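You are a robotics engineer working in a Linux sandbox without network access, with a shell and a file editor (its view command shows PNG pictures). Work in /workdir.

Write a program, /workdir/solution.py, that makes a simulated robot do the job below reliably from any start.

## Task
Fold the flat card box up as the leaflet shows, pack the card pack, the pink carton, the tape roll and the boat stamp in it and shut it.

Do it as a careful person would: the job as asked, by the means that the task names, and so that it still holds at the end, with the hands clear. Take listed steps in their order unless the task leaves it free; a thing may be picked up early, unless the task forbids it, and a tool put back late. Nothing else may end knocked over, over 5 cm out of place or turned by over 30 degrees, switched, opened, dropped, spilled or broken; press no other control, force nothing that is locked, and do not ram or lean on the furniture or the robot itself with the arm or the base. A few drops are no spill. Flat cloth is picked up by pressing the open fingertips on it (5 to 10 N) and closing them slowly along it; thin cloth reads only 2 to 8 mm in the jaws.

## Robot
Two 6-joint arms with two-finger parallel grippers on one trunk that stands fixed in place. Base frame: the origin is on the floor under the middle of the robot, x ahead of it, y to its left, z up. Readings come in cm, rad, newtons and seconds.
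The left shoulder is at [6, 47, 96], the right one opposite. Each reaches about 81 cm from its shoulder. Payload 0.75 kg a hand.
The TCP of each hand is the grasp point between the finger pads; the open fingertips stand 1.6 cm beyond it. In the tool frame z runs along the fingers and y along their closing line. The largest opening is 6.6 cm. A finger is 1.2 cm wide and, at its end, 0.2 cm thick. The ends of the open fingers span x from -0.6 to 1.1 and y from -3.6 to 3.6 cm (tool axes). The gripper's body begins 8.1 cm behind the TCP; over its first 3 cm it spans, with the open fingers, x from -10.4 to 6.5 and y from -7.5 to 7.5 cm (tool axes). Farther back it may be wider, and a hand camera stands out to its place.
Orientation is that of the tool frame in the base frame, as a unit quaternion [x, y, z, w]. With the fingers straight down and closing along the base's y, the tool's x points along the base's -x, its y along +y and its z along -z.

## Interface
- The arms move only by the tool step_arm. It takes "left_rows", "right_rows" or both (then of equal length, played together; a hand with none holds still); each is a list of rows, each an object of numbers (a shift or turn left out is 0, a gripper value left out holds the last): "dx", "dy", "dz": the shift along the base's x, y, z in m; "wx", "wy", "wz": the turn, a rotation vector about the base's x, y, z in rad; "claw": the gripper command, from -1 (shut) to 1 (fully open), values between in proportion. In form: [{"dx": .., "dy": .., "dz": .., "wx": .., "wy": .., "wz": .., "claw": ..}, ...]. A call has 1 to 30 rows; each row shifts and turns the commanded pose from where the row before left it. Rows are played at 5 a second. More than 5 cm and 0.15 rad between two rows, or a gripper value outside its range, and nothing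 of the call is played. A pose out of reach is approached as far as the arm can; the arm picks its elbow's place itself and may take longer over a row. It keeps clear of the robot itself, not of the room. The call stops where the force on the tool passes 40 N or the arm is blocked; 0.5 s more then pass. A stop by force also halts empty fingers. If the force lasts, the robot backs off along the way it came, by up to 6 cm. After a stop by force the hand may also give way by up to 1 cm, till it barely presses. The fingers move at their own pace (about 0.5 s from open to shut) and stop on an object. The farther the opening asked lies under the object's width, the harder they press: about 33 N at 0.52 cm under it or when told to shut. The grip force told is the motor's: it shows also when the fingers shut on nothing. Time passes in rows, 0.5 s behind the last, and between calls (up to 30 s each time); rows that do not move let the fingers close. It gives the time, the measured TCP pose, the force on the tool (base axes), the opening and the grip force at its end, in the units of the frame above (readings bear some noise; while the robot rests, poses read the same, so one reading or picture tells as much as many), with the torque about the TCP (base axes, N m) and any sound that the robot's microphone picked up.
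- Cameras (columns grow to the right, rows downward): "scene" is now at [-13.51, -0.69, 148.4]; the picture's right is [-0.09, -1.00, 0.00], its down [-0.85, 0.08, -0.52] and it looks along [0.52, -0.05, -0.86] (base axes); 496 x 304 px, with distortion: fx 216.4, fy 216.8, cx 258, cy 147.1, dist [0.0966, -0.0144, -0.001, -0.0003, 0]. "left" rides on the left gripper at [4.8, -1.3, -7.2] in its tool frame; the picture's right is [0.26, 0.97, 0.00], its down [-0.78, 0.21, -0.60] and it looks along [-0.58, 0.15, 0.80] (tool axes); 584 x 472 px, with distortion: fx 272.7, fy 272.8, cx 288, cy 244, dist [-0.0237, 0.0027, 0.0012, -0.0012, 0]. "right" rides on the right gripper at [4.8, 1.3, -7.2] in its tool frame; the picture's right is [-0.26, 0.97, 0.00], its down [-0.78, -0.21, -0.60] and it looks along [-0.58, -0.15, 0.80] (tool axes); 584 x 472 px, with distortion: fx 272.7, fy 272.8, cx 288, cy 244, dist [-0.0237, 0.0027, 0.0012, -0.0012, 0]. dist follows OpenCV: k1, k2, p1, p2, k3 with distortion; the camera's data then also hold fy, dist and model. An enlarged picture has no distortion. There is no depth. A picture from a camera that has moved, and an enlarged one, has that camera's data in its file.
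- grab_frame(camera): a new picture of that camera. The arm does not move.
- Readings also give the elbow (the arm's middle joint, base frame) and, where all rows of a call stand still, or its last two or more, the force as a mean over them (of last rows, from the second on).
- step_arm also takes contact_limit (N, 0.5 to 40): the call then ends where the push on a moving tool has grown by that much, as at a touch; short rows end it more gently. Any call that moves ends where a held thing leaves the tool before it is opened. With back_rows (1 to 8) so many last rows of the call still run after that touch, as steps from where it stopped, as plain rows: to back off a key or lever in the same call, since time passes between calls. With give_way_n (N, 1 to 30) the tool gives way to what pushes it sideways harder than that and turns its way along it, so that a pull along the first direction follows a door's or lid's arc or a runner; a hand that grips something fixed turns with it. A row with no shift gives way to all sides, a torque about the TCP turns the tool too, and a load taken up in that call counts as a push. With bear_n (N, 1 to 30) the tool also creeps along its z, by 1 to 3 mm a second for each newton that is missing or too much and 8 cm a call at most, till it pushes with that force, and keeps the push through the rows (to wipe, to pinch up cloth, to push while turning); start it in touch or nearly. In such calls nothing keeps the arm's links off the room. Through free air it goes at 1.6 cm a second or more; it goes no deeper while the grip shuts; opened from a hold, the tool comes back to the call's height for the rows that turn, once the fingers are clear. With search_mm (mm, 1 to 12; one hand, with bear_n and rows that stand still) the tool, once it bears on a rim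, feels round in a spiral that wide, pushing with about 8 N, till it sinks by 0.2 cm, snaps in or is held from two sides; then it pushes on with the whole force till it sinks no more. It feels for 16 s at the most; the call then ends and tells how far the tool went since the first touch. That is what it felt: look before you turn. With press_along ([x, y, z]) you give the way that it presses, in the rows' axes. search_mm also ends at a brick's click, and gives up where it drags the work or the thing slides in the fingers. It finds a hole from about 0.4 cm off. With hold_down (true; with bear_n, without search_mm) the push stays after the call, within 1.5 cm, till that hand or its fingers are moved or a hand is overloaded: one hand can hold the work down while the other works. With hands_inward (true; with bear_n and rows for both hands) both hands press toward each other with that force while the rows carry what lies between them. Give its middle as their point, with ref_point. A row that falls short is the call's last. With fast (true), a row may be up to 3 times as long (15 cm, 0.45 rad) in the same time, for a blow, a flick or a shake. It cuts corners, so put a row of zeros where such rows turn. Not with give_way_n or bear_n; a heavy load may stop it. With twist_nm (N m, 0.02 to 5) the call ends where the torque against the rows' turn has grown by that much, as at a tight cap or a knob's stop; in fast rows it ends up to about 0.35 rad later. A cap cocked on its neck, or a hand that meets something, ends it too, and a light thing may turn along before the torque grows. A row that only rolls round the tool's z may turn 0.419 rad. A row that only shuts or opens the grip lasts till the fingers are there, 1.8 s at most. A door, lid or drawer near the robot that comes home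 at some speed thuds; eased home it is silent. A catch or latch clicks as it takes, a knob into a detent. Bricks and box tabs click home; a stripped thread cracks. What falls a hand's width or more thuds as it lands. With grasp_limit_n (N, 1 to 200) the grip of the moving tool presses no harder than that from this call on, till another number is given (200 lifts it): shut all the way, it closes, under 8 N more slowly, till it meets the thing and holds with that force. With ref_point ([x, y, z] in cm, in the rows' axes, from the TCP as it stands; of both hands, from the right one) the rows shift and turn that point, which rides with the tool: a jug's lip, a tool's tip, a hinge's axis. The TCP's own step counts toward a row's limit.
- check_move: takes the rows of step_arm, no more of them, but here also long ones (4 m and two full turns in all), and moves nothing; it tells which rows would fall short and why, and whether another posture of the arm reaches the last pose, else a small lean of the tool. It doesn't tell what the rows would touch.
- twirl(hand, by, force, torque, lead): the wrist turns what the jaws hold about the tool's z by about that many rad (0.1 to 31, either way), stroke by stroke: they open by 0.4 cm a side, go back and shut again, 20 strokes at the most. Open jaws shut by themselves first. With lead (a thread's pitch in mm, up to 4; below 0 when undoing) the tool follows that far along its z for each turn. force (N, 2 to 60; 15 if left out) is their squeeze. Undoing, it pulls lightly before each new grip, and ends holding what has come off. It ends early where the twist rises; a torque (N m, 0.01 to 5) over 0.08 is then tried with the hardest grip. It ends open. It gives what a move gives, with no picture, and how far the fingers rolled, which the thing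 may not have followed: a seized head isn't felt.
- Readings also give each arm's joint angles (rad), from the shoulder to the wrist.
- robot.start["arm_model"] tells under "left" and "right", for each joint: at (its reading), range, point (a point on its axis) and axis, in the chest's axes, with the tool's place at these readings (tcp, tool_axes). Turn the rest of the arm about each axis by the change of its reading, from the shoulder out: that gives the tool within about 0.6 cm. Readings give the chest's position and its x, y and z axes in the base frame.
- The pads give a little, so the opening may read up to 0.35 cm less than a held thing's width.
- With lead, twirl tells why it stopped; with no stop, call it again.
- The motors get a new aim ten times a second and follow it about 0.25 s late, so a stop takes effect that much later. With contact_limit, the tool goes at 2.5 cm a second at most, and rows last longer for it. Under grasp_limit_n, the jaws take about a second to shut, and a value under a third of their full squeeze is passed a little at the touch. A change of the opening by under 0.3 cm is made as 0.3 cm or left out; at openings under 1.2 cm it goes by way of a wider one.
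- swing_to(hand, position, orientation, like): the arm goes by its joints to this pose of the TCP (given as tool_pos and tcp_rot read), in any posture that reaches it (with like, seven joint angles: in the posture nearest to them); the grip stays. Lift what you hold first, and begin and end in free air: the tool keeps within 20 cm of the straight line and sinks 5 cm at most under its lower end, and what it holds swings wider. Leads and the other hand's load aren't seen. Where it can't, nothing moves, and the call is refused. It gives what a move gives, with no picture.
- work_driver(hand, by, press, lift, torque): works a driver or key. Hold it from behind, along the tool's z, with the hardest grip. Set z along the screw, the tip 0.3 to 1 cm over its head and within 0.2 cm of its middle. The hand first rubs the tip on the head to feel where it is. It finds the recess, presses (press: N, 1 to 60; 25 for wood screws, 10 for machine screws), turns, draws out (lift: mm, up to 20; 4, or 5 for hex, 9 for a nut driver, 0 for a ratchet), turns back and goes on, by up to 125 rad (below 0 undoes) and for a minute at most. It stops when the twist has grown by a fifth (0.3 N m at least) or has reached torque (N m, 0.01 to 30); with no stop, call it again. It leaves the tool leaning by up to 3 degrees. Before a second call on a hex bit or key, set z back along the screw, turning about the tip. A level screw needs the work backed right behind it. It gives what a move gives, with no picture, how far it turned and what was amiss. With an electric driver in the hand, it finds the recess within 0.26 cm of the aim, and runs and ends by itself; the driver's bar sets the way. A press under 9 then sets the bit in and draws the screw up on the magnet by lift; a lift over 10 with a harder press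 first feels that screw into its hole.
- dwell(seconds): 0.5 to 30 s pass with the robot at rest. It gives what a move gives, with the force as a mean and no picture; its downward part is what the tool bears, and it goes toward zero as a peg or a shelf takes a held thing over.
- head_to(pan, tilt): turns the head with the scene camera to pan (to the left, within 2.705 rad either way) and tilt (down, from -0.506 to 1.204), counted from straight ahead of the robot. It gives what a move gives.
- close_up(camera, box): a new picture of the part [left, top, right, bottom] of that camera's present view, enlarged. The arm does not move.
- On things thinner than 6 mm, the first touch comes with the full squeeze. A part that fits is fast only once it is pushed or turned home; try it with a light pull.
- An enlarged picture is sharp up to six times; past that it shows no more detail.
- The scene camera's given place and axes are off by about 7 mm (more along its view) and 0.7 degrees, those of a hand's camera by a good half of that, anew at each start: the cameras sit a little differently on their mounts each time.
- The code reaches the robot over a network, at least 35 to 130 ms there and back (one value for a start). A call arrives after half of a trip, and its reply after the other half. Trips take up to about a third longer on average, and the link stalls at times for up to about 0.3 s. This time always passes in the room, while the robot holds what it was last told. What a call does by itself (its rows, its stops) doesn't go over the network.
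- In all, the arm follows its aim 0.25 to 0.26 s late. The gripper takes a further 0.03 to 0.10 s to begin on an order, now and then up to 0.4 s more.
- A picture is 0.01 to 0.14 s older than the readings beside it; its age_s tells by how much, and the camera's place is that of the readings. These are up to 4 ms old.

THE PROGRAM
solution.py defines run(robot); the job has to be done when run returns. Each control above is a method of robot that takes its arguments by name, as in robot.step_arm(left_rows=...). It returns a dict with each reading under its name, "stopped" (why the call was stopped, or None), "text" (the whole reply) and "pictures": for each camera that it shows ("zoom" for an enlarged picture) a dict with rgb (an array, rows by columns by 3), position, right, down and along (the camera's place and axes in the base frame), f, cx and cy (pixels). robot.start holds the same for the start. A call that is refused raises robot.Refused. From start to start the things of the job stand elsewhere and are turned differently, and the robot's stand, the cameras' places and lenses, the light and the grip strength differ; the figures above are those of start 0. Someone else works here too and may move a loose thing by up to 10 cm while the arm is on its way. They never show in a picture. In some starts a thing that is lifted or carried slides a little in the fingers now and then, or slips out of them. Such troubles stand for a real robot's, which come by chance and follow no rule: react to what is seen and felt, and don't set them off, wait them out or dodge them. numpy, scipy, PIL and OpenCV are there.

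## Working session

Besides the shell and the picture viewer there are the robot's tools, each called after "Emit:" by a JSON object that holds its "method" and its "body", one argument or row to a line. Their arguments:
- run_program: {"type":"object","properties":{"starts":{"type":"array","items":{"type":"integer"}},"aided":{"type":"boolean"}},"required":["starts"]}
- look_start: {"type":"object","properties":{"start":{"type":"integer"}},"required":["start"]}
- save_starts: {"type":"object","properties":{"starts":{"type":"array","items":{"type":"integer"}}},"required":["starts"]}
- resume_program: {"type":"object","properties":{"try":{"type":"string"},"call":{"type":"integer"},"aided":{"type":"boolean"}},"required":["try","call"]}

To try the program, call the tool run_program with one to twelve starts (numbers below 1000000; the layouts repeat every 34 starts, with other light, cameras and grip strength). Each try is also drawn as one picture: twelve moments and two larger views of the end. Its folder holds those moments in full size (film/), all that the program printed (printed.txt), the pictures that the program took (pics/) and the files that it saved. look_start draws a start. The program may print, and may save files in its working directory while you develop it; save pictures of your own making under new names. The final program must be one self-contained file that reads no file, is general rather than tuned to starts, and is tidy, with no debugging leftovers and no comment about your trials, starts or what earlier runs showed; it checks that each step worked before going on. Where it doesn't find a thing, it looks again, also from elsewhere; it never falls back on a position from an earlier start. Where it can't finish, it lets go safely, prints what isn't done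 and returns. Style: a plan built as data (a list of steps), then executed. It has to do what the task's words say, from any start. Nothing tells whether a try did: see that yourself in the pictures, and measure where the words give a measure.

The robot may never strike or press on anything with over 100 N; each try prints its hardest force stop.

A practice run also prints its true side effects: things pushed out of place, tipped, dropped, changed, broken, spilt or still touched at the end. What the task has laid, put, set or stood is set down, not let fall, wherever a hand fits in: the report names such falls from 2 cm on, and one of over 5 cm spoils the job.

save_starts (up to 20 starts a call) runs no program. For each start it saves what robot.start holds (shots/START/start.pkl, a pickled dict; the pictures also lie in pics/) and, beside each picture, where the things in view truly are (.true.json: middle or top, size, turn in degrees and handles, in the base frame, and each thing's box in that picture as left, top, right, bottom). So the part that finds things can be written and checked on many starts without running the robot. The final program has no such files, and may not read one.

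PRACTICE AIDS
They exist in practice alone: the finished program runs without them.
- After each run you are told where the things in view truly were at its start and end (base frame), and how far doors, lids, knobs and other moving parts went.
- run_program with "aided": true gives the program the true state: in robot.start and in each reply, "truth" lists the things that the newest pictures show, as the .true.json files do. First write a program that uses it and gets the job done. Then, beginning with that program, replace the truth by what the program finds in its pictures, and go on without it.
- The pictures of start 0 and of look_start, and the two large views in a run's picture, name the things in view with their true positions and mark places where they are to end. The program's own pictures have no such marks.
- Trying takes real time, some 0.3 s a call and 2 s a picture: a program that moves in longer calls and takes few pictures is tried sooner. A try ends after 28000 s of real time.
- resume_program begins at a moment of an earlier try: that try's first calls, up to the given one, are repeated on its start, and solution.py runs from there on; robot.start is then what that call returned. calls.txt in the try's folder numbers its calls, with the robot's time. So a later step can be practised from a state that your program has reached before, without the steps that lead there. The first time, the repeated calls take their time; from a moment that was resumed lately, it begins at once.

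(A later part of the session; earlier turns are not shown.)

View /workdir/tmp/a.png

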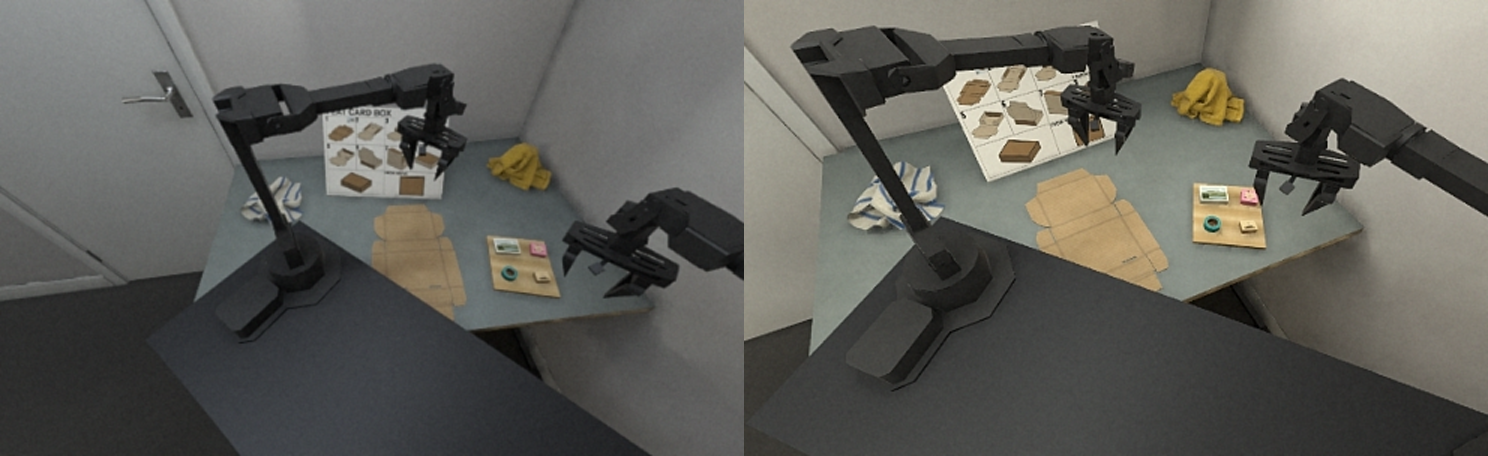

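Emit:
{"method": "run_program", "body": {
  "starts": [0,3,5,6,9,16,17,18,10,30],
  "aided": true
}}

```text
start 0: the program ran to its end; ended at 2474 s after 1330 calls; force stops 3, the hardest at 52 N; side effects: none; picture: runs/078_start0/film.png
truly, at the start (base frame, cm): flat card box middle [35.0, 12.6, 74.1], turned -33.0 degrees; card pack middle [58.3, -3.3, 75.7], turned -46.0 degrees; flat card box inside top [35.1, 12.7, 74.3], turned -33.0 degrees; pink carton middle [64.1, -10.2, 75.7], turned -57.0 degrees; tape roll middle [50.7, -9.1, 75.7], turned 130.0 degrees; boat stamp middle [56.2, -15.6, 75.7], turned -40.0 degrees; flat card box back wall middle [39.7, 20.0, 74.1], turned to -0.0 degrees (shut 90.0, open 0.0); flat card box right side middle [44.1, 6.7, 74.1], turned to 0.0 degrees (shut 90.0, open 0.0); flat card box right back ear middle [48.8, 14.1, 74.1], turned to 0.0 degrees (shut 90.0, open 0.0); flat card box front wall middle [30.2, 5.1, 74.1], turned to -0.0 degrees (shut 90.0, open 0.0); flat card box lid middle [44.2, 27.0, 74.1], turned to -0.0 degrees (shut 90.0, open 0.0); flat card box left side middle [25.9, 18.4, 74.1], turned to 0.0 degrees (shut 90.0, open 0.0); flat card box left back ear middle [30.6, 25.8, 74.1], turned to 0.0 degrees (shut 90.0, open 0.0); flat card box right front ear middle [39.2, -0.9, 74.1], turned to -0.0 degrees (shut 90.0, open 0.0); flat card box right lid wing middle [52.6, 22.0, 74.1], turned to 0.0 degrees (shut 90.0, open 0.0); flat card box wall top middle [28.9, 3.0, 74.1], turned to -0.0 degrees (shut 90.0, open 0.0)
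truly, at the end (base frame, cm): flat card box middle [34.1, -1.4, 74.1], turned -7.0 degrees; card pack middle [29.8, -1.2, 75.1], turned -4.0 degrees; flat card box inside top [34.1, -1.2, 74.3], turned -7.0 degrees; pink carton middle [37.5, 1.3, 75.1], turned -8.0 degrees; tape roll middle [36.7, -4.5, 75.1], turned 134.0 degrees; boat stamp middle [32.1, 2.8, 75.1], turned 1.0 degrees; flat card box wall top middle [33.4, -7.7, 78.5], turned to 88.5 degrees (shut 90.0, open 0.0); flat card box front wall middle [33.3, -8.0, 76.3], turned to 89.3 degrees (shut 90.0, open 0.0); flat card box lid middle [35.1, 7.0, 83.6], turned to 46.8 degrees (shut 90.0, open 0.0); flat card box left lid wing middle [26.9, 6.3, 83.7], turned to 94.2 degrees (shut 90.0, open 0.0); flat card box inner wall middle [33.4, -7.3, 76.4], turned to 90.6 degrees (shut 90.0, open 0.0); flat card box lid flap middle [34.8, 4.4, 90.2], turned to 65.7 degrees (shut 90.0, open 0.0); striped hand towel middle [29.0, 66.1, 75.7], its own corners [[32.5, 55.5, 74.3], [21.1, 64.1, 74.1], [29.4, 71.5, 79.1], [36.8, 68.2, 74.1]], 36% lying open; flat card box back wall middle [35.0, 6.6, 75.8], turned to 51.7 degrees (shut 90.0, open 0.0); flat card box left back ear middle [28.7, 5.6, 76.3], turned to 90.8 degrees (shut 90.0, open 0.0); flat card box right lid wing middle [43.0, 4.4, 83.7], turned to 92.1 degrees (shut 90.0, open 0.0)
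truly, parts that move: flat card box back wall turns from 90 (shut) to 0 (open) degrees: -0 at the start, -6.7 to 91.2 on the way, 51.7 at the end; flat card box right side turns from 90 (shut) to 0 (open) degrees: 0 at the start, 0 to 161.8 on the way, 89.2 at the end; flat card box right back ear turns from 90 (shut) to 0 (open) degrees: 0 at the start, -78.9 to 172.1 on the way, 91 at the end; flat card box front wall turns from 90 (shut) to 0 (open) degrees: -0 at the start, -3.4 to 90.7 on the way, 89.3 at the end; flat card box lid turns from 90 (shut) to 0 (open) degrees: -0 at the start, -14.7 to 83.1 on the way, 46.8 at the end; flat card box left side turns from 90 (shut) to 0 (open) degrees: 0 at the start, -0.1 to 161.7 on the way, 90.8 at the end; flat card box left back ear turns from 90 (shut) to 0 (open) degrees: 0 at the start, -78.8 to 172 on the way, 90.8 at the end; flat card box right front ear turns from 90 (shut) to 0 (open) degrees: -0 at the start, -78.9 to 94.5 on the way, 89.5 at the end
Letting go: the card isn't in the left hand's jaws.
Letting go: the left hand was stopped.
Letting go: the hands were stopped.
Letting go: the left hand was stopped.
Stopped: it has failed again and again. Not done: shut the lid; press the lid home

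start 3: the program ran to its end; ended at 2333 s after 1215 calls; force stops 4, the hardest at 42 N; side effects: none; picture: runs/078_start3/film.png
truly, at the start (base frame, cm): flat card box middle [37.2, 11.5, 74.1], turned -45.0 degrees; card pack middle [58.1, -3.0, 75.7], turned -45.0 degrees; flat card box inside top [37.3, 11.6, 74.3], turned -45.0 degrees; pink carton middle [64.0, -9.8, 75.7], turned -56.0 degrees; tape roll middle [50.6, -8.8, 75.7], turned 131.0 degrees; boat stamp middle [56.2, -15.3, 75.7], turned -39.0 degrees; flat card box front wall middle [31.0, 5.2, 74.1], turned to -0.0 degrees (shut 90.0, open 0.0); flat card box wall top middle [29.2, 3.5, 74.1], turned to -0.0 degrees (shut 90.0, open 0.0); flat card box left side middle [29.6, 19.1, 74.1], turned to 0.0 degrees (shut 90.0, open 0.0); flat card box left front ear middle [23.2, 12.7, 74.1], turned to -0.0 degrees (shut 90.0, open 0.0); flat card box inner wall middle [27.5, 1.7, 74.1], turned to 0.0 degrees (shut 90.0, open 0.0); flat card box back wall middle [43.5, 17.7, 74.1], turned to -0.0 degrees (shut 90.0, open 0.0); flat card box right side middle [44.9, 3.8, 74.1], turned to 0.0 degrees (shut 90.0, open 0.0); flat card box right front ear middle [38.5, -2.6, 74.1], turned to -0.0 degrees (shut 90.0, open 0.0); flat card box left back ear middle [35.8, 25.3, 74.1], turned to 0.0 degrees (shut 90.0, open 0.0); flat card box right back ear middle [51.0, 10.0, 74.1], turned to 0.0 degrees (shut 90.0, open 0.0)
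truly, at the end (base frame, cm): flat card box middle [34.8, 1.3, 74.1], turned -10.0 degrees; flat card box inside top [34.8, 1.5, 74.3], turned -10.0 degrees; flat card box wall top middle [33.6, -4.9, 78.5], turned to 88.8 degrees (shut 90.0, open 0.0); flat card box front wall middle [33.6, -5.3, 76.3], turned to 89.3 degrees (shut 90.0, open 0.0); flat card box left front ear middle [27.8, -3.9, 76.3], turned to 89.6 degrees (shut 90.0, open 0.0); flat card box inner wall middle [33.7, -4.6, 76.3], turned to 90.2 degrees (shut 90.0, open 0.0); flat card box lid flap middle [33.8, -4.1, 76.1], turned to 83.8 degrees (shut 90.0, open 0.0); flat card box back wall middle [36.0, 8.0, 76.3], turned to 87.3 degrees (shut 90.0, open 0.0); striped hand towel middle [29.0, 66.1, 75.7], its own corners [[32.5, 55.5, 74.3], [21.1, 64.1, 74.1], [29.4, 71.5, 79.1], [36.8, 68.2, 74.1]], 36% lying open; flat card box left lid wing middle [26.9, 3.3, 76.5], turned to 93.2 degrees (shut 90.0, open 0.0); flat card box left side middle [26.3, 2.9, 76.3], turned to 90.3 degrees (shut 90.0, open 0.0); card box leaflet middle [63.6, 41.8, 87.3], turned -51.0 degrees; flat card box lid middle [34.9, 2.0, 78.1], turned to 95.7 degrees (shut 90.0, open 0.0); flat card box right side middle [43.2, -0.2, 76.3], turned to 90.6 degrees (shut 90.0, open 0.0); flat card box right lid wing middle [42.8, 0.4, 76.5], turned to 94.3 degrees (shut 90.0, open 0.0); goods board middle [56.1, -9.3, 74.4], turned -49.0 degrees
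truly, parts that move: flat card box front wall turns from 90 (shut) to 0 (open) degrees: -0 at the start, -3.6 to 90.6 on the way, 89.3 at the end; flat card box wall top turns from 90 (shut) to 0 (open) degrees: -0 at the start, -1.2 to 98.2 on the way, 88.8 at the end; flat card box left side turns from 90 (shut) to 0 (open) degrees: 0 at the start, -0.1 to 159.6 on the way, 90.3 at the end; flat card box left front ear turns from 90 (shut) to 0 (open) degrees: -0 at the start, -76.9 to 172.1 on the way, 89.6 at the end; flat card box inner wall turns from 90 (shut) to 0 (open) degrees: 0 at the start, -1.4 to 108.2 on the way, 90.2 at the end; flat card box back wall turns from 90 (shut) to 0 (open) degrees: -0 at the start, -5.8 to 90.7 on the way, 87.3 at the end; flat card box right side turns from 90 (shut) to 0 (open) degrees: 0 at the start, 0 to 161.7 on the way, 90.6 at the end; flat card box right front ear turns from 90 (shut) to 0 (open) degrees: -0 at the start, -78.9 to 102.4 on the way, 89.5 at the end
Letting go: the left hand was stopped.
Letting go: the hands were stopped.
The box is folded, packed and shut.

start 5: the program ran to its end; ended at 2153 s after 1152 calls; force stops 2, the hardest at 48 N; side effects: none; picture: runs/078_start5/film.png
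truly, at the start (base frame, cm): flat card box middle [37.8, 10.8, 74.1], turned -38.0 degrees; card pack middle [57.1, -4.1, 75.7], turned -25.0 degrees; flat card box inside top [37.9, 10.9, 74.3], turned -38.0 degrees; pink carton middle [65.0, -8.5, 75.7], turned -36.0 degrees; tape roll middle [52.1, -12.2, 75.7], turned 151.0 degrees; boat stamp middle [59.5, -16.3, 75.7], turned -19.0 degrees; flat card box front wall middle [32.4, 3.8, 74.1], turned to -0.0 degrees (shut 90.0, open 0.0); flat card box left side middle [29.2, 17.4, 74.1], turned to 0.0 degrees (shut 90.0, open 0.0); flat card box wall top middle [30.8, 1.9, 74.1], turned to -0.0 degrees (shut 90.0, open 0.0); flat card box left front ear middle [23.7, 10.3, 74.1], turned to -0.0 degrees (shut 90.0, open 0.0); flat card box back wall middle [43.2, 17.8, 74.1], turned to -0.0 degrees (shut 90.0, open 0.0); flat card box inner wall middle [29.3, -0.1, 74.1], turned to 0.0 degrees (shut 90.0, open 0.0); flat card box left back ear middle [34.6, 24.3, 74.1], turned to 0.0 degrees (shut 90.0, open 0.0); flat card box right side middle [46.3, 4.2, 74.1], turned to 0.0 degrees (shut 90.0, open 0.0); flat card box right front ear middle [40.8, -2.9, 74.1], turned to -0.0 degrees (shut 90.0, open 0.0); flat card box right back ear middle [51.7, 11.1, 74.1], turned to 0.0 degrees (shut 90.0, open 0.0)
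truly, at the end (base frame, cm): flat card box inside top [35.9, 2.2, 74.3], turned -14.0 degrees; flat card box back wall middle [37.5, 8.6, 76.3], turned to 87.3 degrees (shut 90.0, open 0.0); flat card box wall top middle [34.4, -4.1, 78.4], turned to 95.0 degrees (shut 90.0, open 0.0); flat card box front wall middle [34.3, -4.5, 76.3], turned to 89.3 degrees (shut 90.0, open 0.0); flat card box inner wall middle [34.5, -3.8, 76.3], turned to 84.0 degrees (shut 90.0, open 0.0); flat card box left front ear middle [28.6, -2.7, 76.3], turned to 89.5 degrees (shut 90.0, open 0.0); flat card box left lid wing middle [28.2, 4.4, 76.5], turned to 95.8 degrees (shut 90.0, open 0.0); flat card box lid flap middle [34.6, -3.3, 76.1], turned to 83.9 degrees (shut 90.0, open 0.0); flat card box left side middle [27.5, 4.1, 76.3], turned to 90.3 degrees (shut 90.0, open 0.0); flat card box lid middle [36.1, 2.7, 78.1], turned to 95.6 degrees (shut 90.0, open 0.0); striped hand towel middle [29.0, 66.1, 75.7], its own corners [[32.5, 55.5, 74.3], [21.1, 64.1, 74.1], [29.4, 71.5, 79.1], [36.8, 68.2, 74.1]], 36% lying open; card box leaflet middle [65.5, 38.2, 87.3], turned -44.0 degrees; flat card box right side middle [44.3, 0.0, 76.3], turned to 89.8 degrees (shut 90.0, open 0.0); flat card box right lid wing middle [43.8, 0.6, 76.5], turned to 96.2 degrees (shut 90.0, open 0.0); goods board middle [58.5, -11.0, 74.4], turned -39.0 degrees
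truly, parts that move: flat card box front wall turns from 90 (shut) to 0 (open) degrees: -0 at the start, -3.1 to 91 on the way, 89.3 at the end; flat card box left side turns from 90 (shut) to 0 (open) degrees: 0 at the start, -0.1 to 161.5 on the way, 90.3 at the end; flat card box wall top turns from 90 (shut) to 0 (open) degrees: -0 at the start, -1.5 to 158.1 on the way, 95 at the end; flat card box left front ear turns from 90 (shut) to 0 (open) degrees: -0 at the start, -78.9 to 172.1 on the way, 89.5 at the end; flat card box back wall turns from 90 (shut) to 0 (open) degrees: -0 at the start, -0.1 to 91.2 on the way, 87.3 at the end; flat card box inner wall turns from 90 (shut) to 0 (open) degrees: 0 at the start, -1.8 to 108.3 on the way, 84 at the end; flat card box left back ear turns from 90 (shut) to 0 (open) degrees: 0 at the start, -78.9 to 172.1 on the way, 89.4 at the end; flat card box right side turns from 90 (shut) to 0 (open) degrees: 0 at the start, 0 to 161.9 on the way, 89.8 at the end
Letting go: the hands were stopped.
The box is folded, packed and shut.

start 6: the program ran to its end; ended at 1358 s after 706 calls; force stops 5, the hardest at 45 N; side effects: none; picture: runs/078_start6/film.png
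truly, at the start (base frame, cm): flat card box middle [36.4, 12.9, 74.1], turned -64.0 degrees; card pack middle [58.8, -3.7, 75.7], turned -45.0 degrees; flat card box inside top [36.6, 13.0, 74.3], turned -64.0 degrees; pink carton middle [64.7, -10.5, 75.7], turned -56.0 degrees; tape roll middle [51.3, -9.5, 75.7], turned 131.0 degrees; boat stamp middle [56.8, -15.9, 75.7], turned -39.0 degrees; flat card box front wall middle [28.5, 9.0, 74.1], turned to -0.0 degrees (shut 90.0, open 0.0); flat card box wall top middle [26.2, 7.9, 74.1], turned to -0.0 degrees (shut 90.0, open 0.0); flat card box right side middle [41.2, 3.2, 74.1], turned to 0.0 degrees (shut 90.0, open 0.0); flat card box inner wall middle [24.1, 6.8, 74.1], turned to 0.0 degrees (shut 90.0, open 0.0); flat card box right front ear middle [33.1, -0.8, 74.1], turned to -0.0 degrees (shut 90.0, open 0.0); flat card box back wall middle [44.3, 16.8, 74.1], turned to -0.0 degrees (shut 90.0, open 0.0); flat card box left side middle [31.6, 22.6, 74.1], turned to 0.0 degrees (shut 90.0, open 0.0); flat card box left front ear middle [23.5, 18.6, 74.1], turned to -0.0 degrees (shut 90.0, open 0.0); flat card box right back ear middle [49.0, 7.1, 74.1], turned to 0.0 degrees (shut 90.0, open 0.0); flat card box left back ear middle [39.5, 26.4, 74.1], turned to 0.0 degrees (shut 90.0, open 0.0)
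truly, at the end (base frame, cm): flat card box middle [32.7, 1.8, 74.1], turned -22.0 degrees; card pack middle [58.8, -3.7, 75.7], turned -45.0 degrees; flat card box inside top [32.8, 2.0, 74.3], turned -22.0 degrees; pink carton middle [64.7, -10.5, 75.7], turned -56.0 degrees; tape roll middle [51.3, -9.6, 75.7], turned 131.0 degrees; boat stamp middle [56.9, -16.0, 75.7], turned -39.0 degrees; flat card box left lid wing middle [30.1, 21.6, 74.5], turned to 6.2 degrees (shut 90.0, open 0.0); flat card box lid flap middle [42.0, 25.0, 74.4], turned to 0.4 degrees (shut 90.0, open 0.0); flat card box inner wall middle [28.9, -7.5, 79.0], turned to 1.5 degrees (shut 90.0, open 0.0); flat card box wall top middle [28.8, -7.8, 76.6], turned to 67.3 degrees (shut 90.0, open 0.0); flat card box lid middle [39.1, 17.7, 74.3], turned to -1.3 degrees (shut 90.0, open 0.0); flat card box front wall middle [29.5, -6.1, 75.2], turned to 28.8 degrees (shut 90.0, open 0.0); flat card box right front ear middle [35.8, -6.2, 76.3], turned to 90.9 degrees (shut 90.0, open 0.0); flat card box left back ear middle [29.3, 10.1, 76.3], turned to 87.0 degrees (shut 90.0, open 0.0); flat card box back wall middle [36.0, 10.0, 74.2], turned to 1.8 degrees (shut 90.0, open 0.0); flat card box left front ear middle [24.8, -1.7, 76.4], turned to 93.1 degrees (shut 90.0, open 0.0)
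truly, parts that move: flat card box front wall turns from 90 (shut) to 0 (open) degrees: -0 at the start, -3.4 to 58.8 on the way, 28.8 at the end; flat card box wall top turns from 90 (shut) to 0 (open) degrees: -0 at the start, -1.5 to 115.4 on the way, 67.3 at the end; flat card box right side turns from 90 (shut) to 0 (open) degrees: 0 at the start, 0 to 161.9 on the way, 91 at the end; flat card box inner wall turns from 90 (shut) to 0 (open) degrees: 0 at the start, -1.5 to 14.3 on the way, 1.5 at the end; flat card box right front ear turns from 90 (shut) to 0 (open) degrees: -0 at the start, -78.8 to 172 on the way, 90.9 at the end; flat card box back wall turns from 90 (shut) to 0 (open) degrees: -0 at the start, -0.1 to 8.9 on the way, 1.8 at the end; flat card box left side turns from 90 (shut) to 0 (open) degrees: 0 at the start, -0.1 to 161.3 on the way, 88.9 at the end; flat card box left front ear turns from 90 (shut) to 0 (open) degrees: -0 at the start, -78.9 to 172.1 on the way, 93.1 at the end
Letting go: the right hand was stopped.
Letting go: the right hand was stopped.
Letting go: the right hand was stopped.
Letting go: the right hand was stopped.
Stopped: it has failed again and again. Not done: roll the front wall and lock its tabs; raise the back wall; bend the left lid wing; bend the right lid wing; crease the left lid wing; crease the right lid wing; bend the lid flap; draw the board with the goods nearer; pack the card pack; pack the pink carton; pack the tape roll; pack the boat stamp; put the board back; shut the lid; press the lid home

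start 9: the program ran to its end; ended at 2186 s after 1153 calls; force stops 2, the hardest at 40 N; side effects: none; picture: runs/078_start9/film.png
truly, at the start (base frame, cm): flat card box middle [36.4, 10.5, 74.1], turned -53.0 degrees; card pack middle [55.4, -2.1, 75.7], turned -32.0 degrees; flat card box inside top [36.5, 10.6, 74.3], turned -53.0 degrees; pink carton middle [62.6, -7.4, 75.7], turned -43.0 degrees; tape roll middle [49.3, -9.4, 75.7], turned 144.0 degrees; boat stamp middle [56.2, -14.5, 75.7], turned -26.0 degrees; flat card box front wall middle [29.3, 5.3, 74.1], turned to -0.0 degrees (shut 90.0, open 0.0); flat card box right front ear middle [35.6, -3.5, 74.1], turned to -0.0 degrees (shut 90.0, open 0.0); flat card box wall top middle [27.3, 3.8, 74.1], turned to -0.0 degrees (shut 90.0, open 0.0); flat card box left side middle [30.0, 19.2, 74.1], turned to 0.0 degrees (shut 90.0, open 0.0); flat card box back wall middle [43.5, 15.8, 74.1], turned to -0.0 degrees (shut 90.0, open 0.0); flat card box inner wall middle [25.3, 2.3, 74.1], turned to 0.0 degrees (shut 90.0, open 0.0); flat card box left front ear middle [22.7, 13.8, 74.1], turned to -0.0 degrees (shut 90.0, open 0.0); flat card box right side middle [42.8, 1.8, 74.1], turned to 0.0 degrees (shut 90.0, open 0.0); flat card box left back ear middle [37.0, 24.4, 74.1], turned to 0.0 degrees (shut 90.0, open 0.0); flat card box right back ear middle [49.9, 7.1, 74.1], turned to 0.0 degrees (shut 90.0, open 0.0)
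truly, at the end (base frame, cm): flat card box middle [33.7, 1.3, 74.1], turned -12.0 degrees; flat card box inside top [33.7, 1.5, 74.3], turned -12.0 degrees; flat card box wall top middle [32.3, -4.9, 78.5], turned to 87.4 degrees (shut 90.0, open 0.0); flat card box front wall middle [32.3, -5.2, 76.3], turned to 89.3 degrees (shut 90.0, open 0.0); flat card box inner wall middle [32.4, -4.5, 76.4], turned to 91.7 degrees (shut 90.0, open 0.0); flat card box left front ear middle [26.6, -3.7, 76.3], turned to 89.6 degrees (shut 90.0, open 0.0); flat card box lid flap middle [32.5, -4.1, 76.2], turned to 84.2 degrees (shut 90.0, open 0.0); striped hand towel middle [29.0, 66.1, 75.7], its own corners [[32.5, 55.5, 74.3], [21.1, 64.1, 74.1], [29.4, 71.5, 79.1], [36.8, 68.2, 74.1]], 36% lying open; flat card box back wall middle [35.1, 7.9, 76.3], turned to 87.3 degrees (shut 90.0, open 0.0); flat card box left lid wing middle [25.9, 3.5, 76.6], turned to 95.0 degrees (shut 90.0, open 0.0); flat card box lid middle [33.8, 2.0, 78.2], turned to 95.4 degrees (shut 90.0, open 0.0); flat card box left side middle [25.3, 3.1, 76.3], turned to 90.9 degrees (shut 90.0, open 0.0); flat card box right side middle [42.1, -0.5, 76.3], turned to 91.6 degrees (shut 90.0, open 0.0); flat card box right lid wing middle [41.6, 0.1, 76.6], turned to 96.3 degrees (shut 90.0, open 0.0); card box leaflet middle [67.0, 42.4, 87.3], turned -38.0 degrees; goods board middle [55.6, -8.3, 74.4], turned -40.0 degrees
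truly, parts that move: flat card box front wall turns from 90 (shut) to 0 (open) degrees: -0 at the start, -2.5 to 90.6 on the way, 89.3 at the end; flat card box right front ear turns from 90 (shut) to 0 (open) degrees: -0 at the start, -78.9 to 172 on the way, 89.6 at the end; flat card box wall top turns from 90 (shut) to 0 (open) degrees: -0 at the start, -1.2 to 98.1 on the way, 87.4 at the end; flat card box left side turns from 90 (shut) to 0 (open) degrees: 0 at the start, 0 to 159.9 on the way, 90.9 at the end; flat card box back wall turns from 90 (shut) to 0 (open) degrees: -0 at the start, -2.8 to 90.6 on the way, 87.3 at the end; flat card box inner wall turns from 90 (shut) to 0 (open) degrees: 0 at the start, -1.4 to 109.4 on the way, 91.7 at the end; flat card box left front ear turns from 90 (shut) to 0 (open) degrees: -0 at the start, -78.3 to 172.1 on the way, 89.6 at the end; flat card box right side turns from 90 (shut) to 0 (open) degrees: 0 at the start, 0 to 161.7 on the way, 91.6 at the end
Letting go: the card isn't in the left hand's jaws.
The box is folded, packed and shut.

start 16: the program ran to its end; ended at 2483 s after 1317 calls; force stops 1, the hardest at 45 N; side effects: none; picture: runs/078_start16/film.png
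truly, at the start (base frame, cm): flat card box middle [37.8, 10.7, 74.1], turned -40.0 degrees; card pack middle [56.6, -4.2, 75.7], turned -26.0 degrees; flat card box inside top [37.9, 10.8, 74.3], turned -40.0 degrees; pink carton middle [64.4, -8.6, 75.7], turned -37.0 degrees; tape roll middle [51.5, -12.2, 75.7], turned 150.0 degrees; boat stamp middle [58.9, -16.4, 75.7], turned -20.0 degrees; flat card box back wall middle [43.5, 17.5, 74.1], turned to -0.0 degrees (shut 90.0, open 0.0); flat card box left back ear middle [35.2, 24.4, 74.1], turned to 0.0 degrees (shut 90.0, open 0.0); flat card box left side middle [29.5, 17.7, 74.1], turned to 0.0 degrees (shut 90.0, open 0.0); flat card box lid middle [48.8, 23.8, 74.1], turned to -0.0 degrees (shut 90.0, open 0.0); flat card box left lid wing middle [41.5, 30.3, 74.1], turned to 0.0 degrees (shut 90.0, open 0.0); flat card box front wall middle [32.1, 4.0, 74.1], turned to -0.0 degrees (shut 90.0, open 0.0); flat card box right back ear middle [51.7, 10.5, 74.1], turned to 0.0 degrees (shut 90.0, open 0.0); flat card box left front ear middle [23.7, 10.8, 74.1], turned to -0.0 degrees (shut 90.0, open 0.0); flat card box right side middle [46.1, 3.7, 74.1], turned to 0.0 degrees (shut 90.0, open 0.0); flat card box wall top middle [30.5, 2.1, 74.1], turned to -0.0 degrees (shut 90.0, open 0.0)
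truly, at the end (base frame, cm): flat card box middle [34.8, -0.8, 74.1], turned -11.0 degrees; flat card box wall top middle [33.6, -7.1, 78.4], turned to 93.4 degrees (shut 90.0, open 0.0); flat card box front wall middle [33.5, -7.4, 76.3], turned to 89.3 degrees (shut 90.0, open 0.0); flat card box lid flap middle [33.8, -6.2, 77.7], turned to 89.4 degrees (shut 90.0, open 0.0); flat card box inner wall middle [33.7, -6.7, 76.3], turned to 85.6 degrees (shut 90.0, open 0.0); striped hand towel middle [29.0, 66.1, 75.7], its own corners [[32.5, 55.5, 74.3], [21.1, 64.1, 74.1], [29.4, 71.5, 79.1], [36.8, 68.2, 74.1]], 36% lying open; flat card box back wall middle [36.1, 5.8, 76.3], turned to 86.7 degrees (shut 90.0, open 0.0); card box leaflet middle [66.0, 38.6, 87.3], turned -51.0 degrees; flat card box lid middle [34.9, -0.1, 78.9], turned to 88.9 degrees (shut 90.0, open 0.0); flat card box right lid wing middle [42.8, -2.0, 77.4], turned to 94.2 degrees (shut 90.0, open 0.0); flat card box right side middle [43.3, -2.4, 76.3], turned to 89.6 degrees (shut 90.0, open 0.0); flat card box left lid wing middle [27.0, 1.0, 77.4], turned to 95.9 degrees (shut 90.0, open 0.0); flat card box left side middle [26.3, 0.8, 76.3], turned to 90.1 degrees (shut 90.0, open 0.0); goods board middle [56.3, -10.6, 74.4], turned -19.0 degrees
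truly, parts that move: flat card box back wall turns from 90 (shut) to 0 (open) degrees: -0 at the start, -1.1 to 90.6 on the way, 86.7 at the end; flat card box left back ear turns from 90 (shut) to 0 (open) degrees: 0 at the start, -78.9 to 172 on the way, 89.3 at the end; flat card box left side turns from 90 (shut) to 0 (open) degrees: 0 at the start, -0.1 to 161.7 on the way, 90.1 at the end; flat card box lid turns from 90 (shut) to 0 (open) degrees: -0 at the start, -1.5 to 89.2 on the way, 88.9 at the end; flat card box left lid wing turns from 90 (shut) to 0 (open) degrees: 0 at the start, -0.2 to 172 on the way, 95.9 at the end; flat card box front wall turns from 90 (shut) to 0 (open) degrees: -0 at the start, -2.8 to 90.6 on the way, 89.3 at the end; flat card box right back ear turns from 90 (shut) to 0 (open) degrees: 0 at the start, -78.9 to 172 on the way, 89.3 at the end; flat card box left front ear turns from 90 (shut) to 0 (open) degrees: -0 at the start, -78.9 to 172 on the way, 89.5 at the end
Letting go: the right hand was stopped.
Letting go: the card isn't in the left hand's jaws.
The box is folded, packed and shut.

start 17: the program ran to its end; ended at 2010 s after 1086 calls; force stops 2, the hardest at 40 N; side effects: none; picture: runs/078_start17/film.png
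truly, at the start (base frame, cm): flat card box middle [33.8, 13.9, 74.1], turned -49.0 degrees; card pack middle [58.1, -4.9, 75.7], turned -44.0 degrees; flat card box inside top [33.9, 14.0, 74.3], turned -49.0 degrees; pink carton middle [64.1, -11.6, 75.7], turned -55.0 degrees; tape roll middle [50.7, -10.9, 75.7], turned 132.0 degrees; boat stamp middle [56.4, -17.2, 75.7], turned -38.0 degrees; flat card box front wall middle [27.2, 8.1, 74.1], turned to -0.0 degrees (shut 90.0, open 0.0); flat card box back wall middle [40.4, 19.7, 74.1], turned to -0.0 degrees (shut 90.0, open 0.0); flat card box wall top middle [25.3, 6.4, 74.1], turned to -0.0 degrees (shut 90.0, open 0.0); flat card box left side middle [26.6, 22.0, 74.1], turned to 0.0 degrees (shut 90.0, open 0.0); flat card box right side middle [40.9, 5.8, 74.1], turned to 0.0 degrees (shut 90.0, open 0.0); flat card box inner wall middle [23.4, 4.8, 74.1], turned to 0.0 degrees (shut 90.0, open 0.0); flat card box left front ear middle [19.9, 16.0, 74.1], turned to -0.0 degrees (shut 90.0, open 0.0); flat card box right front ear middle [34.1, -0.2, 74.1], turned to -0.0 degrees (shut 90.0, open 0.0); flat card box left back ear middle [33.2, 27.8, 74.1], turned to 0.0 degrees (shut 90.0, open 0.0); flat card box right back ear middle [47.5, 11.6, 74.1], turned to 0.0 degrees (shut 90.0, open 0.0)
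truly, at the end (base frame, cm): flat card box middle [33.0, 0.4, 74.1], turned -6.0 degrees; flat card box inside top [33.0, 0.6, 74.3], turned -6.0 degrees; flat card box wall top middle [32.3, -5.9, 78.5], turned to 86.7 degrees (shut 90.0, open 0.0); striped hand towel middle [29.0, 66.1, 75.7], its own corners [[32.5, 55.5, 74.3], [21.1, 64.1, 74.1], [29.4, 71.5, 79.1], [36.8, 68.2, 74.1]], 36% lying open; flat card box front wall middle [32.3, -6.2, 76.3], turned to 89.3 degrees (shut 90.0, open 0.0); flat card box inner wall middle [32.4, -5.5, 76.4], turned to 92.4 degrees (shut 90.0, open 0.0); flat card box lid flap middle [32.4, -5.0, 76.1], turned to 83.8 degrees (shut 90.0, open 0.0); flat card box back wall middle [33.7, 7.2, 76.3], turned to 87.3 degrees (shut 90.0, open 0.0); flat card box lid middle [33.1, 1.1, 78.1], turned to 95.7 degrees (shut 90.0, open 0.0); card box leaflet middle [66.1, 41.3, 87.3], turned -52.0 degrees; flat card box left lid wing middle [25.0, 1.8, 76.5], turned to 93.7 degrees (shut 90.0, open 0.0); flat card box left side middle [24.4, 1.4, 76.3], turned to 89.8 degrees (shut 90.0, open 0.0); flat card box right side middle [41.6, -0.5, 76.3], turned to 89.9 degrees (shut 90.0, open 0.0); flat card box right lid wing middle [41.1, 0.1, 76.5], turned to 94.9 degrees (shut 90.0, open 0.0); goods board middle [56.9, -10.9, 74.4], turned -46.0 degrees
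truly, parts that move: flat card box front wall turns from 90 (shut) to 0 (open) degrees: -0 at the start, -3 to 91.3 on the way, 89.3 at the end; flat card box back wall turns from 90 (shut) to 0 (open) degrees: -0 at the start, -3.3 to 90.7 on the way, 87.3 at the end; flat card box wall top turns from 90 (shut) to 0 (open) degrees: -0 at the start, -1.5 to 96.8 on the way, 86.7 at the end; flat card box left side turns from 90 (shut) to 0 (open) degrees: 0 at the start, -0.1 to 161.5 on the way, 89.8 at the end; flat card box right side turns from 90 (shut) to 0 (open) degrees: 0 at the start, 0 to 161.9 on the way, 89.9 at the end; flat card box inner wall turns from 90 (shut) to 0 (open) degrees: 0 at the start, -1.5 to 109.3 on the way, 92.4 at the end; flat card box left front ear turns from 90 (shut) to 0 (open) degrees: -0 at the start, -78.9 to 172.1 on the way, 89.5 at the end; flat card box right front ear turns from 90 (shut) to 0 (open) degrees: -0 at the start, -78.9 to 114.4 on the way, 89.5 at the end
Letting go: the right hand was stopped.
The box is folded, packed and shut.

start 18: the program ran to its end; ended at 1862 s after 1063 calls; force stops 5, the hardest at 50 N; side effects: none; picture: runs/078_start18/film.png
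truly, at the start (base frame, cm): flat card box middle [34.4, 14.9, 74.1], turned -60.0 degrees; card pack middle [55.7, -3.1, 75.7], turned -39.0 degrees; flat card box inside top [34.5, 15.0, 74.3], turned -60.0 degrees; pink carton middle [62.3, -9.2, 75.7], turned -50.0 degrees; tape roll middle [48.9, -9.8, 75.7], turned 137.0 degrees; boat stamp middle [55.2, -15.5, 75.7], turned -33.0 degrees; flat card box front wall middle [26.7, 10.5, 74.1], turned to -0.0 degrees (shut 90.0, open 0.0); flat card box wall top middle [24.6, 9.2, 74.1], turned to -0.0 degrees (shut 90.0, open 0.0); flat card box left side middle [29.0, 24.3, 74.1], turned to 0.0 degrees (shut 90.0, open 0.0); flat card box back wall middle [42.0, 19.3, 74.1], turned to -0.0 degrees (shut 90.0, open 0.0); flat card box right side middle [39.8, 5.5, 74.1], turned to 0.0 degrees (shut 90.0, open 0.0); flat card box inner wall middle [22.5, 8.0, 74.1], turned to 0.0 degrees (shut 90.0, open 0.0); flat card box left front ear middle [21.2, 19.7, 74.1], turned to -0.0 degrees (shut 90.0, open 0.0); flat card box right front ear middle [32.0, 1.0, 74.1], turned to -0.0 degrees (shut 90.0, open 0.0); flat card box left back ear middle [36.6, 28.6, 74.1], turned to 0.0 degrees (shut 90.0, open 0.0); flat card box right back ear middle [47.4, 9.9, 74.1], turned to 0.0 degrees (shut 90.0, open 0.0)
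truly, at the end (base frame, cm): flat card box middle [34.1, -1.3, 74.1], turned -17.0 degrees; card pack middle [55.9, -4.5, 75.7], turned -40.0 degrees; flat card box inside top [34.1, -1.2, 74.3], turned -17.0 degrees; pink carton middle [62.4, -10.6, 75.7], turned -51.0 degrees; tape roll middle [49.0, -11.0, 75.7], turned 136.0 degrees; boat stamp middle [55.2, -16.9, 75.7], turned -34.0 degrees; flat card box inner wall middle [30.9, -11.8, 77.7], turned to -1.5 degrees (shut 90.0, open 0.0); flat card box wall top middle [30.9, -11.7, 75.3], turned to 79.9 degrees (shut 90.0, open 0.0); flat card box front wall middle [31.5, -9.7, 74.6], turned to 10.6 degrees (shut 90.0, open 0.0); flat card box right front ear middle [38.6, -9.0, 76.9], turned to 97.3 degrees (shut 90.0, open 0.0); flat card box left front ear middle [26.5, -5.5, 76.4], turned to 92.4 degrees (shut 90.0, open 0.0); flat card box left lid wing middle [29.8, 18.2, 74.3], turned to 0.9 degrees (shut 90.0, open 0.0); flat card box lid flap middle [41.4, 22.6, 74.3], turned to 0.3 degrees (shut 90.0, open 0.0); striped hand towel middle [29.0, 66.1, 75.7], its own corners [[32.5, 55.5, 74.3], [21.1, 64.1, 74.1], [29.4, 71.5, 79.1], [36.8, 68.2, 74.1]], 36% lying open; flat card box right side middle [42.9, -4.0, 76.2], turned to 75.7 degrees (shut 90.0, open 0.0); flat card box lid middle [39.1, 15.0, 74.3], turned to -1.3 degrees (shut 90.0, open 0.0)
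truly, parts that move: flat card box front wall turns from 90 (shut) to 0 (open) degrees: -0 at the start, -2.3 to 48.2 on the way, 10.6 at the end; flat card box wall top turns from 90 (shut) to 0 (open) degrees: -0 at the start, -1.5 to 157.8 on the way, 79.9 at the end; flat card box left side turns from 90 (shut) to 0 (open) degrees: 0 at the start, 0 to 161.6 on the way, 88.9 at the end; flat card box back wall turns from 90 (shut) to 0 (open) degrees: -0 at the start, -2.7 to 10.6 on the way, 1.5 at the end; flat card box right side turns from 90 (shut) to 0 (open) degrees: 0 at the start, 0 to 161.9 on the way, 75.7 at the end; flat card box inner wall turns from 90 (shut) to 0 (open) degrees: 0 at the start, -1.7 to 14.2 on the way, -1.5 at the end; flat card box left front ear turns from 90 (shut) to 0 (open) degrees: -0 at the start, -78.9 to 172 on the way, 92.4 at the end; flat card box right front ear turns from 90 (shut) to 0 (open) degrees: -0 at the start, -78.8 to 172 on the way, 97.3 at the end
Letting go: the right hand was stopped.
Letting go: the right hand was stopped.
Letting go: the right hand was stopped.
Letting go: the right hand was stopped.
Letting go: the right hand was stopped.
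Stopped: it has failed again and again. Not done: roll the front wall and lock its tabs; raise the back wall; bend the left lid wing; bend the right lid wing; crease the left lid wing; crease the right lid wing; bend the lid flap; draw the board with the goods nearer; pack the card pack; pack the pink carton; pack the tape roll; pack the boat stamp; put the board back; shut the lid; press the lid home

start 10: the program ran to its end; ended at 1557 s after 840 calls; force stops 0; side effects: none; picture: runs/078_start10/film.png
truly, at the start (base frame, cm): flat card box middle [29.2, 25.7, 74.1], turned -50.0 degrees; card pack middle [51.8, 7.4, 75.7], turned -57.0 degrees; flat card box inside top [29.3, 25.8, 74.3], turned -50.0 degrees; pink carton middle [56.2, -0.4, 75.7], turned -68.0 degrees; tape roll middle [43.2, 3.2, 75.7], turned 119.0 degrees; boat stamp middle [47.4, -4.2, 75.7], turned -51.0 degrees; goods board middle [49.1, 1.9, 74.4], turned -61.0 degrees; flat card box back wall middle [35.9, 31.3, 74.1], turned to -0.0 degrees (shut 90.0, open 0.0); flat card box right front ear middle [29.2, 11.6, 74.1], turned to -0.0 degrees (shut 90.0, open 0.0); flat card box lid middle [42.3, 36.7, 74.1], turned to -0.0 degrees (shut 90.0, open 0.0); flat card box right back ear middle [42.8, 23.1, 74.1], turned to 0.0 degrees (shut 90.0, open 0.0); flat card box left back ear middle [28.9, 39.5, 74.1], turned to 0.0 degrees (shut 90.0, open 0.0); flat card box right lid wing middle [48.8, 29.4, 74.1], turned to 0.0 degrees (shut 90.0, open 0.0); flat card box right side middle [36.2, 17.4, 74.1], turned to 0.0 degrees (shut 90.0, open 0.0); flat card box left lid wing middle [36.2, 44.4, 74.1], turned to 0.0 degrees (shut 90.0, open 0.0);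 flat card box left side middle [22.2, 33.9, 74.1], turned to 0.0 degrees (shut 90.0, open 0.0)
truly, at the end (base frame, cm): flat card box middle [29.2, 25.7, 74.1], turned -50.0 degrees; card pack middle [51.8, 7.4, 75.7], turned -57.0 degrees; flat card box inside top [29.3, 25.8, 74.3], turned -50.0 degrees; pink carton middle [56.2, -0.4, 75.7], turned -68.0 degrees; tape roll middle [43.2, 3.2, 75.7], turned 119.0 degrees; boat stamp middle [47.4, -4.2, 75.7], turned -51.0 degrees; flat card box left back ear middle [28.9, 39.5, 74.1], turned to 0.0 degrees (shut 90.0, open 0.0); flat card box left side middle [22.2, 33.9, 74.1], turned to 0.0 degrees (shut 90.0, open 0.0); flat card box back wall middle [35.9, 31.3, 74.1], turned to -0.0 degrees (shut 90.0, open 0.0); flat card box left lid wing middle [36.2, 44.4, 74.1], turned to 0.0 degrees (shut 90.0, open 0.0); flat card box lid middle [42.3, 36.7, 74.1], turned to -0.0 degrees (shut 90.0, open 0.0); flat card box front wall middle [22.4, 20.0, 74.1], turned to -0.0 degrees (shut 90.0, open 0.0); flat card box right back ear middle [42.8, 23.1, 74.1], turned to 0.0 degrees (shut 90.0, open 0.0); flat card box lid flap middle [48.3, 41.8, 74.1], turned to 0.0 degrees (shut 90.0, open 0.0); flat card box wall top middle [20.5, 18.4, 74.1], turned to -0.0 degrees (shut 90.0, open 0.0); flat card box right side middle [36.2, 17.4, 74.1], turned to 0.0 degrees (shut 90.0, open 0.0)
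truly, parts that move: flat card box back wall turns from 90 (shut) to 0 (open) degrees: -0 at the start, -0 to -0 on the way, -0 at the end; flat card box right front ear turns from 90 (shut) to 0 (open) degrees: -0 at the start, -0 to -0 on the way, -0 at the end; flat card box lid turns from 90 (shut) to 0 (open) degrees: -0 at the start, -0 to -0 on the way, -0 at the end; flat card box right back ear turns from 90 (shut) to 0 (open) degrees: 0 at the start, 0 to 0 on the way, 0 at the end; flat card box left back ear turns from 90 (shut) to 0 (open) degrees: 0 at the start, 0 to 0 on the way, 0 at the end; flat card box right lid wing turns from 90 (shut) to 0 (open) degrees: 0 at the start, 0 to 0 on the way, 0 at the end; flat card box right side turns from 90 (shut) to 0 (open) degrees: 0 at the start, 0 to 0 on the way, 0 at the end; flat card box left lid wing turns from 90 (shut) to 0 (open) degrees: 0 at the start, 0 to 0 on the way, 0 at the end
Letting go: the right hand was stopped.
Letting go: the right hand was stopped.
Letting go: the right hand was stopped.
Letting go: the right hand was stopped.
Letting go: the right hand was stopped.
Letting go: the right hand was stopped.
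Letting go: the right hand was stopped.
Letting go: there is no room for the hands.
Letting go: the right hand was stopped.
Letting go: the right hand was stopped.
Letting go: the right hand was stopped.
Letting go: the right hand was stopped.
Letting go: the right hand was stopped.
Letting go: the right hand was stopped.
Letting go: the right hand was stopped.
Letting go: there is no room for the hands.
Letting go: the right hand was stopped.
Letting go: the right hand was stopped.
Letting go: the right hand was stopped.
Letting go: the right hand was stopped.
Letting go: the right hand was stopped.
Letting go: the right hand was stopped.
Letting go: the right hand was stopped.
Letting go: there is no room for the hands.
Letting go: the right hand was stopped.
Letting go: the right hand was stopped.
Letting go: the right hand was stopped.
Letting go: the right hand was stopped.
Letting go: the right hand was stopped.
Letting go: the right hand was stopped.
Letting go: the right hand was stopped.
Letting go: there is no room for the hands.
Stopped: it has failed again and again. Not done: lift the right side; lift the left side; stand up the right side; stand up the left side; fold in the right front ear; fold in the left back ear; fold in the left front ear; fold in the right back ear; crease the front wall's top; lift the front wall; roll the front wall and lock its tabs; raise the back wall; bend the left lid wing; bend the right lid wing; crease the left lid wing; crease the right lid wing; bend the lid flap; draw the board with the goods nearer; pack the card pack; pack the pink carton; pack the tape roll; pack the boat stamp; put the board back; shut the lid; press the lid home

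start 30: the program ran to its end; ended at 1482 s after 771 calls; force stops 0; side effects: none; picture: runs/078_start30/film.png
truly, at the start (base frame, cm): flat card box middle [27.9, 27.4, 74.1], turned -41.0 degrees; card pack middle [52.9, 6.5, 75.7], turned -70.0 degrees; flat card box inside top [28.0, 27.6, 74.3], turned -41.0 degrees; pink carton middle [55.3, -2.2, 75.7], turned -81.0 degrees; tape roll middle [43.6, 4.4, 75.7], turned 106.0 degrees; boat stamp middle [45.9, -3.8, 75.7], turned -64.0 degrees; flat card box right back ear middle [41.7, 26.9, 74.1], turned to 0.0 degrees (shut 90.0, open 0.0); flat card box back wall middle [33.7, 34.1, 74.1], turned to -0.0 degrees (shut 90.0, open 0.0); flat card box right lid wing middle [46.7, 34.1, 74.1], turned to 0.0 degrees (shut 90.0, open 0.0); flat card box right side middle [36.0, 20.3, 74.1], turned to 0.0 degrees (shut 90.0, open 0.0); flat card box lid middle [39.1, 40.3, 74.1], turned to -0.0 degrees (shut 90.0, open 0.0); flat card box left back ear middle [25.5, 41.1, 74.1], turned to 0.0 degrees (shut 90.0, open 0.0); flat card box lid flap middle [44.3, 46.2, 74.1], turned to 0.0 degrees (shut 90.0, open 0.0); goods board middle [49.0, 1.7, 74.4], turned -74.0 degrees; flat card box left lid wing middle [31.9, 47.0, 74.1], turned to 0.0 degrees (shut 90.0, open 0.0); flat card box right front ear middle [30.0, 13.5, 74.1], turned to -0.0 degrees (shut 90.0, open 0.0)
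truly, at the end (base frame, cm): flat card box middle [27.9, 27.4, 74.1], turned -41.0 degrees; card pack middle [52.9, 6.5, 75.7], turned -70.0 degrees; flat card box inside top [28.0, 27.6, 74.3], turned -41.0 degrees; pink carton middle [55.3, -2.2, 75.7], turned -81.0 degrees; tape roll middle [43.6, 4.4, 75.7], turned 106.0 degrees; boat stamp middle [45.9, -3.8, 75.7], turned -64.0 degrees; flat card box left back ear middle [25.5, 41.1, 74.1], turned to 0.0 degrees (shut 90.0, open 0.0); flat card box back wall middle [33.7, 34.1, 74.1], turned to -0.0 degrees (shut 90.0, open 0.0); flat card box left side middle [19.7, 34.6, 74.1], turned to 0.0 degrees (shut 90.0, open 0.0); flat card box left lid wing middle [31.9, 47.0, 74.1], turned to 0.0 degrees (shut 90.0, open 0.0); flat card box lid middle [39.1, 40.3, 74.1], turned to -0.0 degrees (shut 90.0, open 0.0); flat card box right back ear middle [41.7, 26.9, 74.1], turned to 0.0 degrees (shut 90.0, open 0.0); flat card box lid flap middle [44.3, 46.2, 74.1], turned to 0.0 degrees (shut 90.0, open 0.0); flat card box front wall middle [22.0, 20.8, 74.1], turned to -0.0 degrees (shut 90.0, open 0.0); flat card box right lid wing middle [46.7, 34.1, 74.1], turned to 0.0 degrees (shut 90.0, open 0.0); flat card box right side middle [36.0, 20.3, 74.1], turned to 0.0 degrees (shut 90.0, open 0.0)
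truly, parts that move: flat card box right back ear turns from 90 (shut) to 0 (open) degrees: 0 at the start, 0 to 0 on the way, 0 at the end; flat card box back wall turns from 90 (shut) to 0 (open) degrees: -0 at the start, -0 to -0 on the way, -0 at the end; flat card box right lid wing turns from 90 (shut) to 0 (open) degrees: 0 at the start, 0 to 0 on the way, 0 at the end; flat card box right side turns from 90 (shut) to 0 (open) degrees: 0 at the start, 0 to 0 on the way, 0 at the end; flat card box lid turns from 90 (shut) to 0 (open) degrees: -0 at the start, -0 to -0 on the way, -0 at the end; flat card box left back ear turns from 90 (shut) to 0 (open) degrees: 0 at the start, 0 to 0 on the way, 0 at the end; flat card box lid flap turns from 90 (shut) to 0 (open) degrees: 0 at the start, 0 to 0 on the way, 0 at the end; flat card box left lid wing turns from 90 (shut) to 0 (open) degrees: 0 at the start, 0 to 0 on the way, 0 at the end
Letting go: the right arm can't get to [30. 23. 80.].
Letting go: the right arm can't get to [30. 23. 79.].
Letting go: the right arm can't get to [30. 23. 80.].
Letting go: the right arm can't get to [30. 23. 80.].
Letting go: the right arm can't get to [30. 23. 80.].
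Letting go: the right arm can't get to [30. 23. 80.].
Letting go: the right arm can't get to [30. 23. 80.].
Letting go: there is no room for the hands.
Letting go: the right arm can't get to [30. 23. 80.].
Letting go: the right arm can't get to [30. 23. 80.].
Letting go: the right arm can't get to [30. 24. 80.].
Letting go: the right arm can't get to [30. 23. 80.].
Letting go: the right arm can't get to [30. 23. 80.].
Letting go: the right arm can't get to [29. 23. 80.].
Letting go: the right arm can't get to [30. 23. 80.].
Letting go: there is no room for the hands.
Letting go: the right arm can't get to [30. 23. 80.].
Letting go: the right arm can't get to [30. 23. 80.].
Letting go: the right arm can't get to [30. 23. 80.].
Letting go: the right arm can't get to [30. 23. 80.].
Letting go: the right arm can't get to [30. 23. 80.].
Letting go: the right arm can't get to [30. 23. 80.].
Letting go: the right arm can't get to [30. 23. 80.].
Letting go: there is no room for the hands.
Letting go: the right arm can't get to [30. 23. 80.].
Letting go: the right arm can't get to [30. 23. 80.].
Letting go: the right arm can't get to [30. 23. 80.].
Letting go: the right arm can't get to [30. 23. 80.].
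Letting go: the right arm can't get to [30. 23. 80.].
Letting go: the right arm can't get to [30. 23. 80.].
Letting go: the right arm can't get to [30. 23. 80.].
Letting go: there is no room for the hands.
Stopped: it has failed again and again. Not done: lift the right side; lift the left side; stand up the right side; stand up the left side; fold in the right front ear; fold in the left back ear; fold in the left front ear; fold in the right back ear; crease the front wall's top; lift the front wall; roll the front wall and lock its tabs; raise the back wall; bend the left lid wing; bend the right lid wing; crease the left lid wing; crease the right lid wing; bend the lid flap; draw the board with the goods nearer; pack the card pack; pack the pink carton; pack the tape roll; pack the boat stamp; put the board back; shut the lid; press the lid home
```

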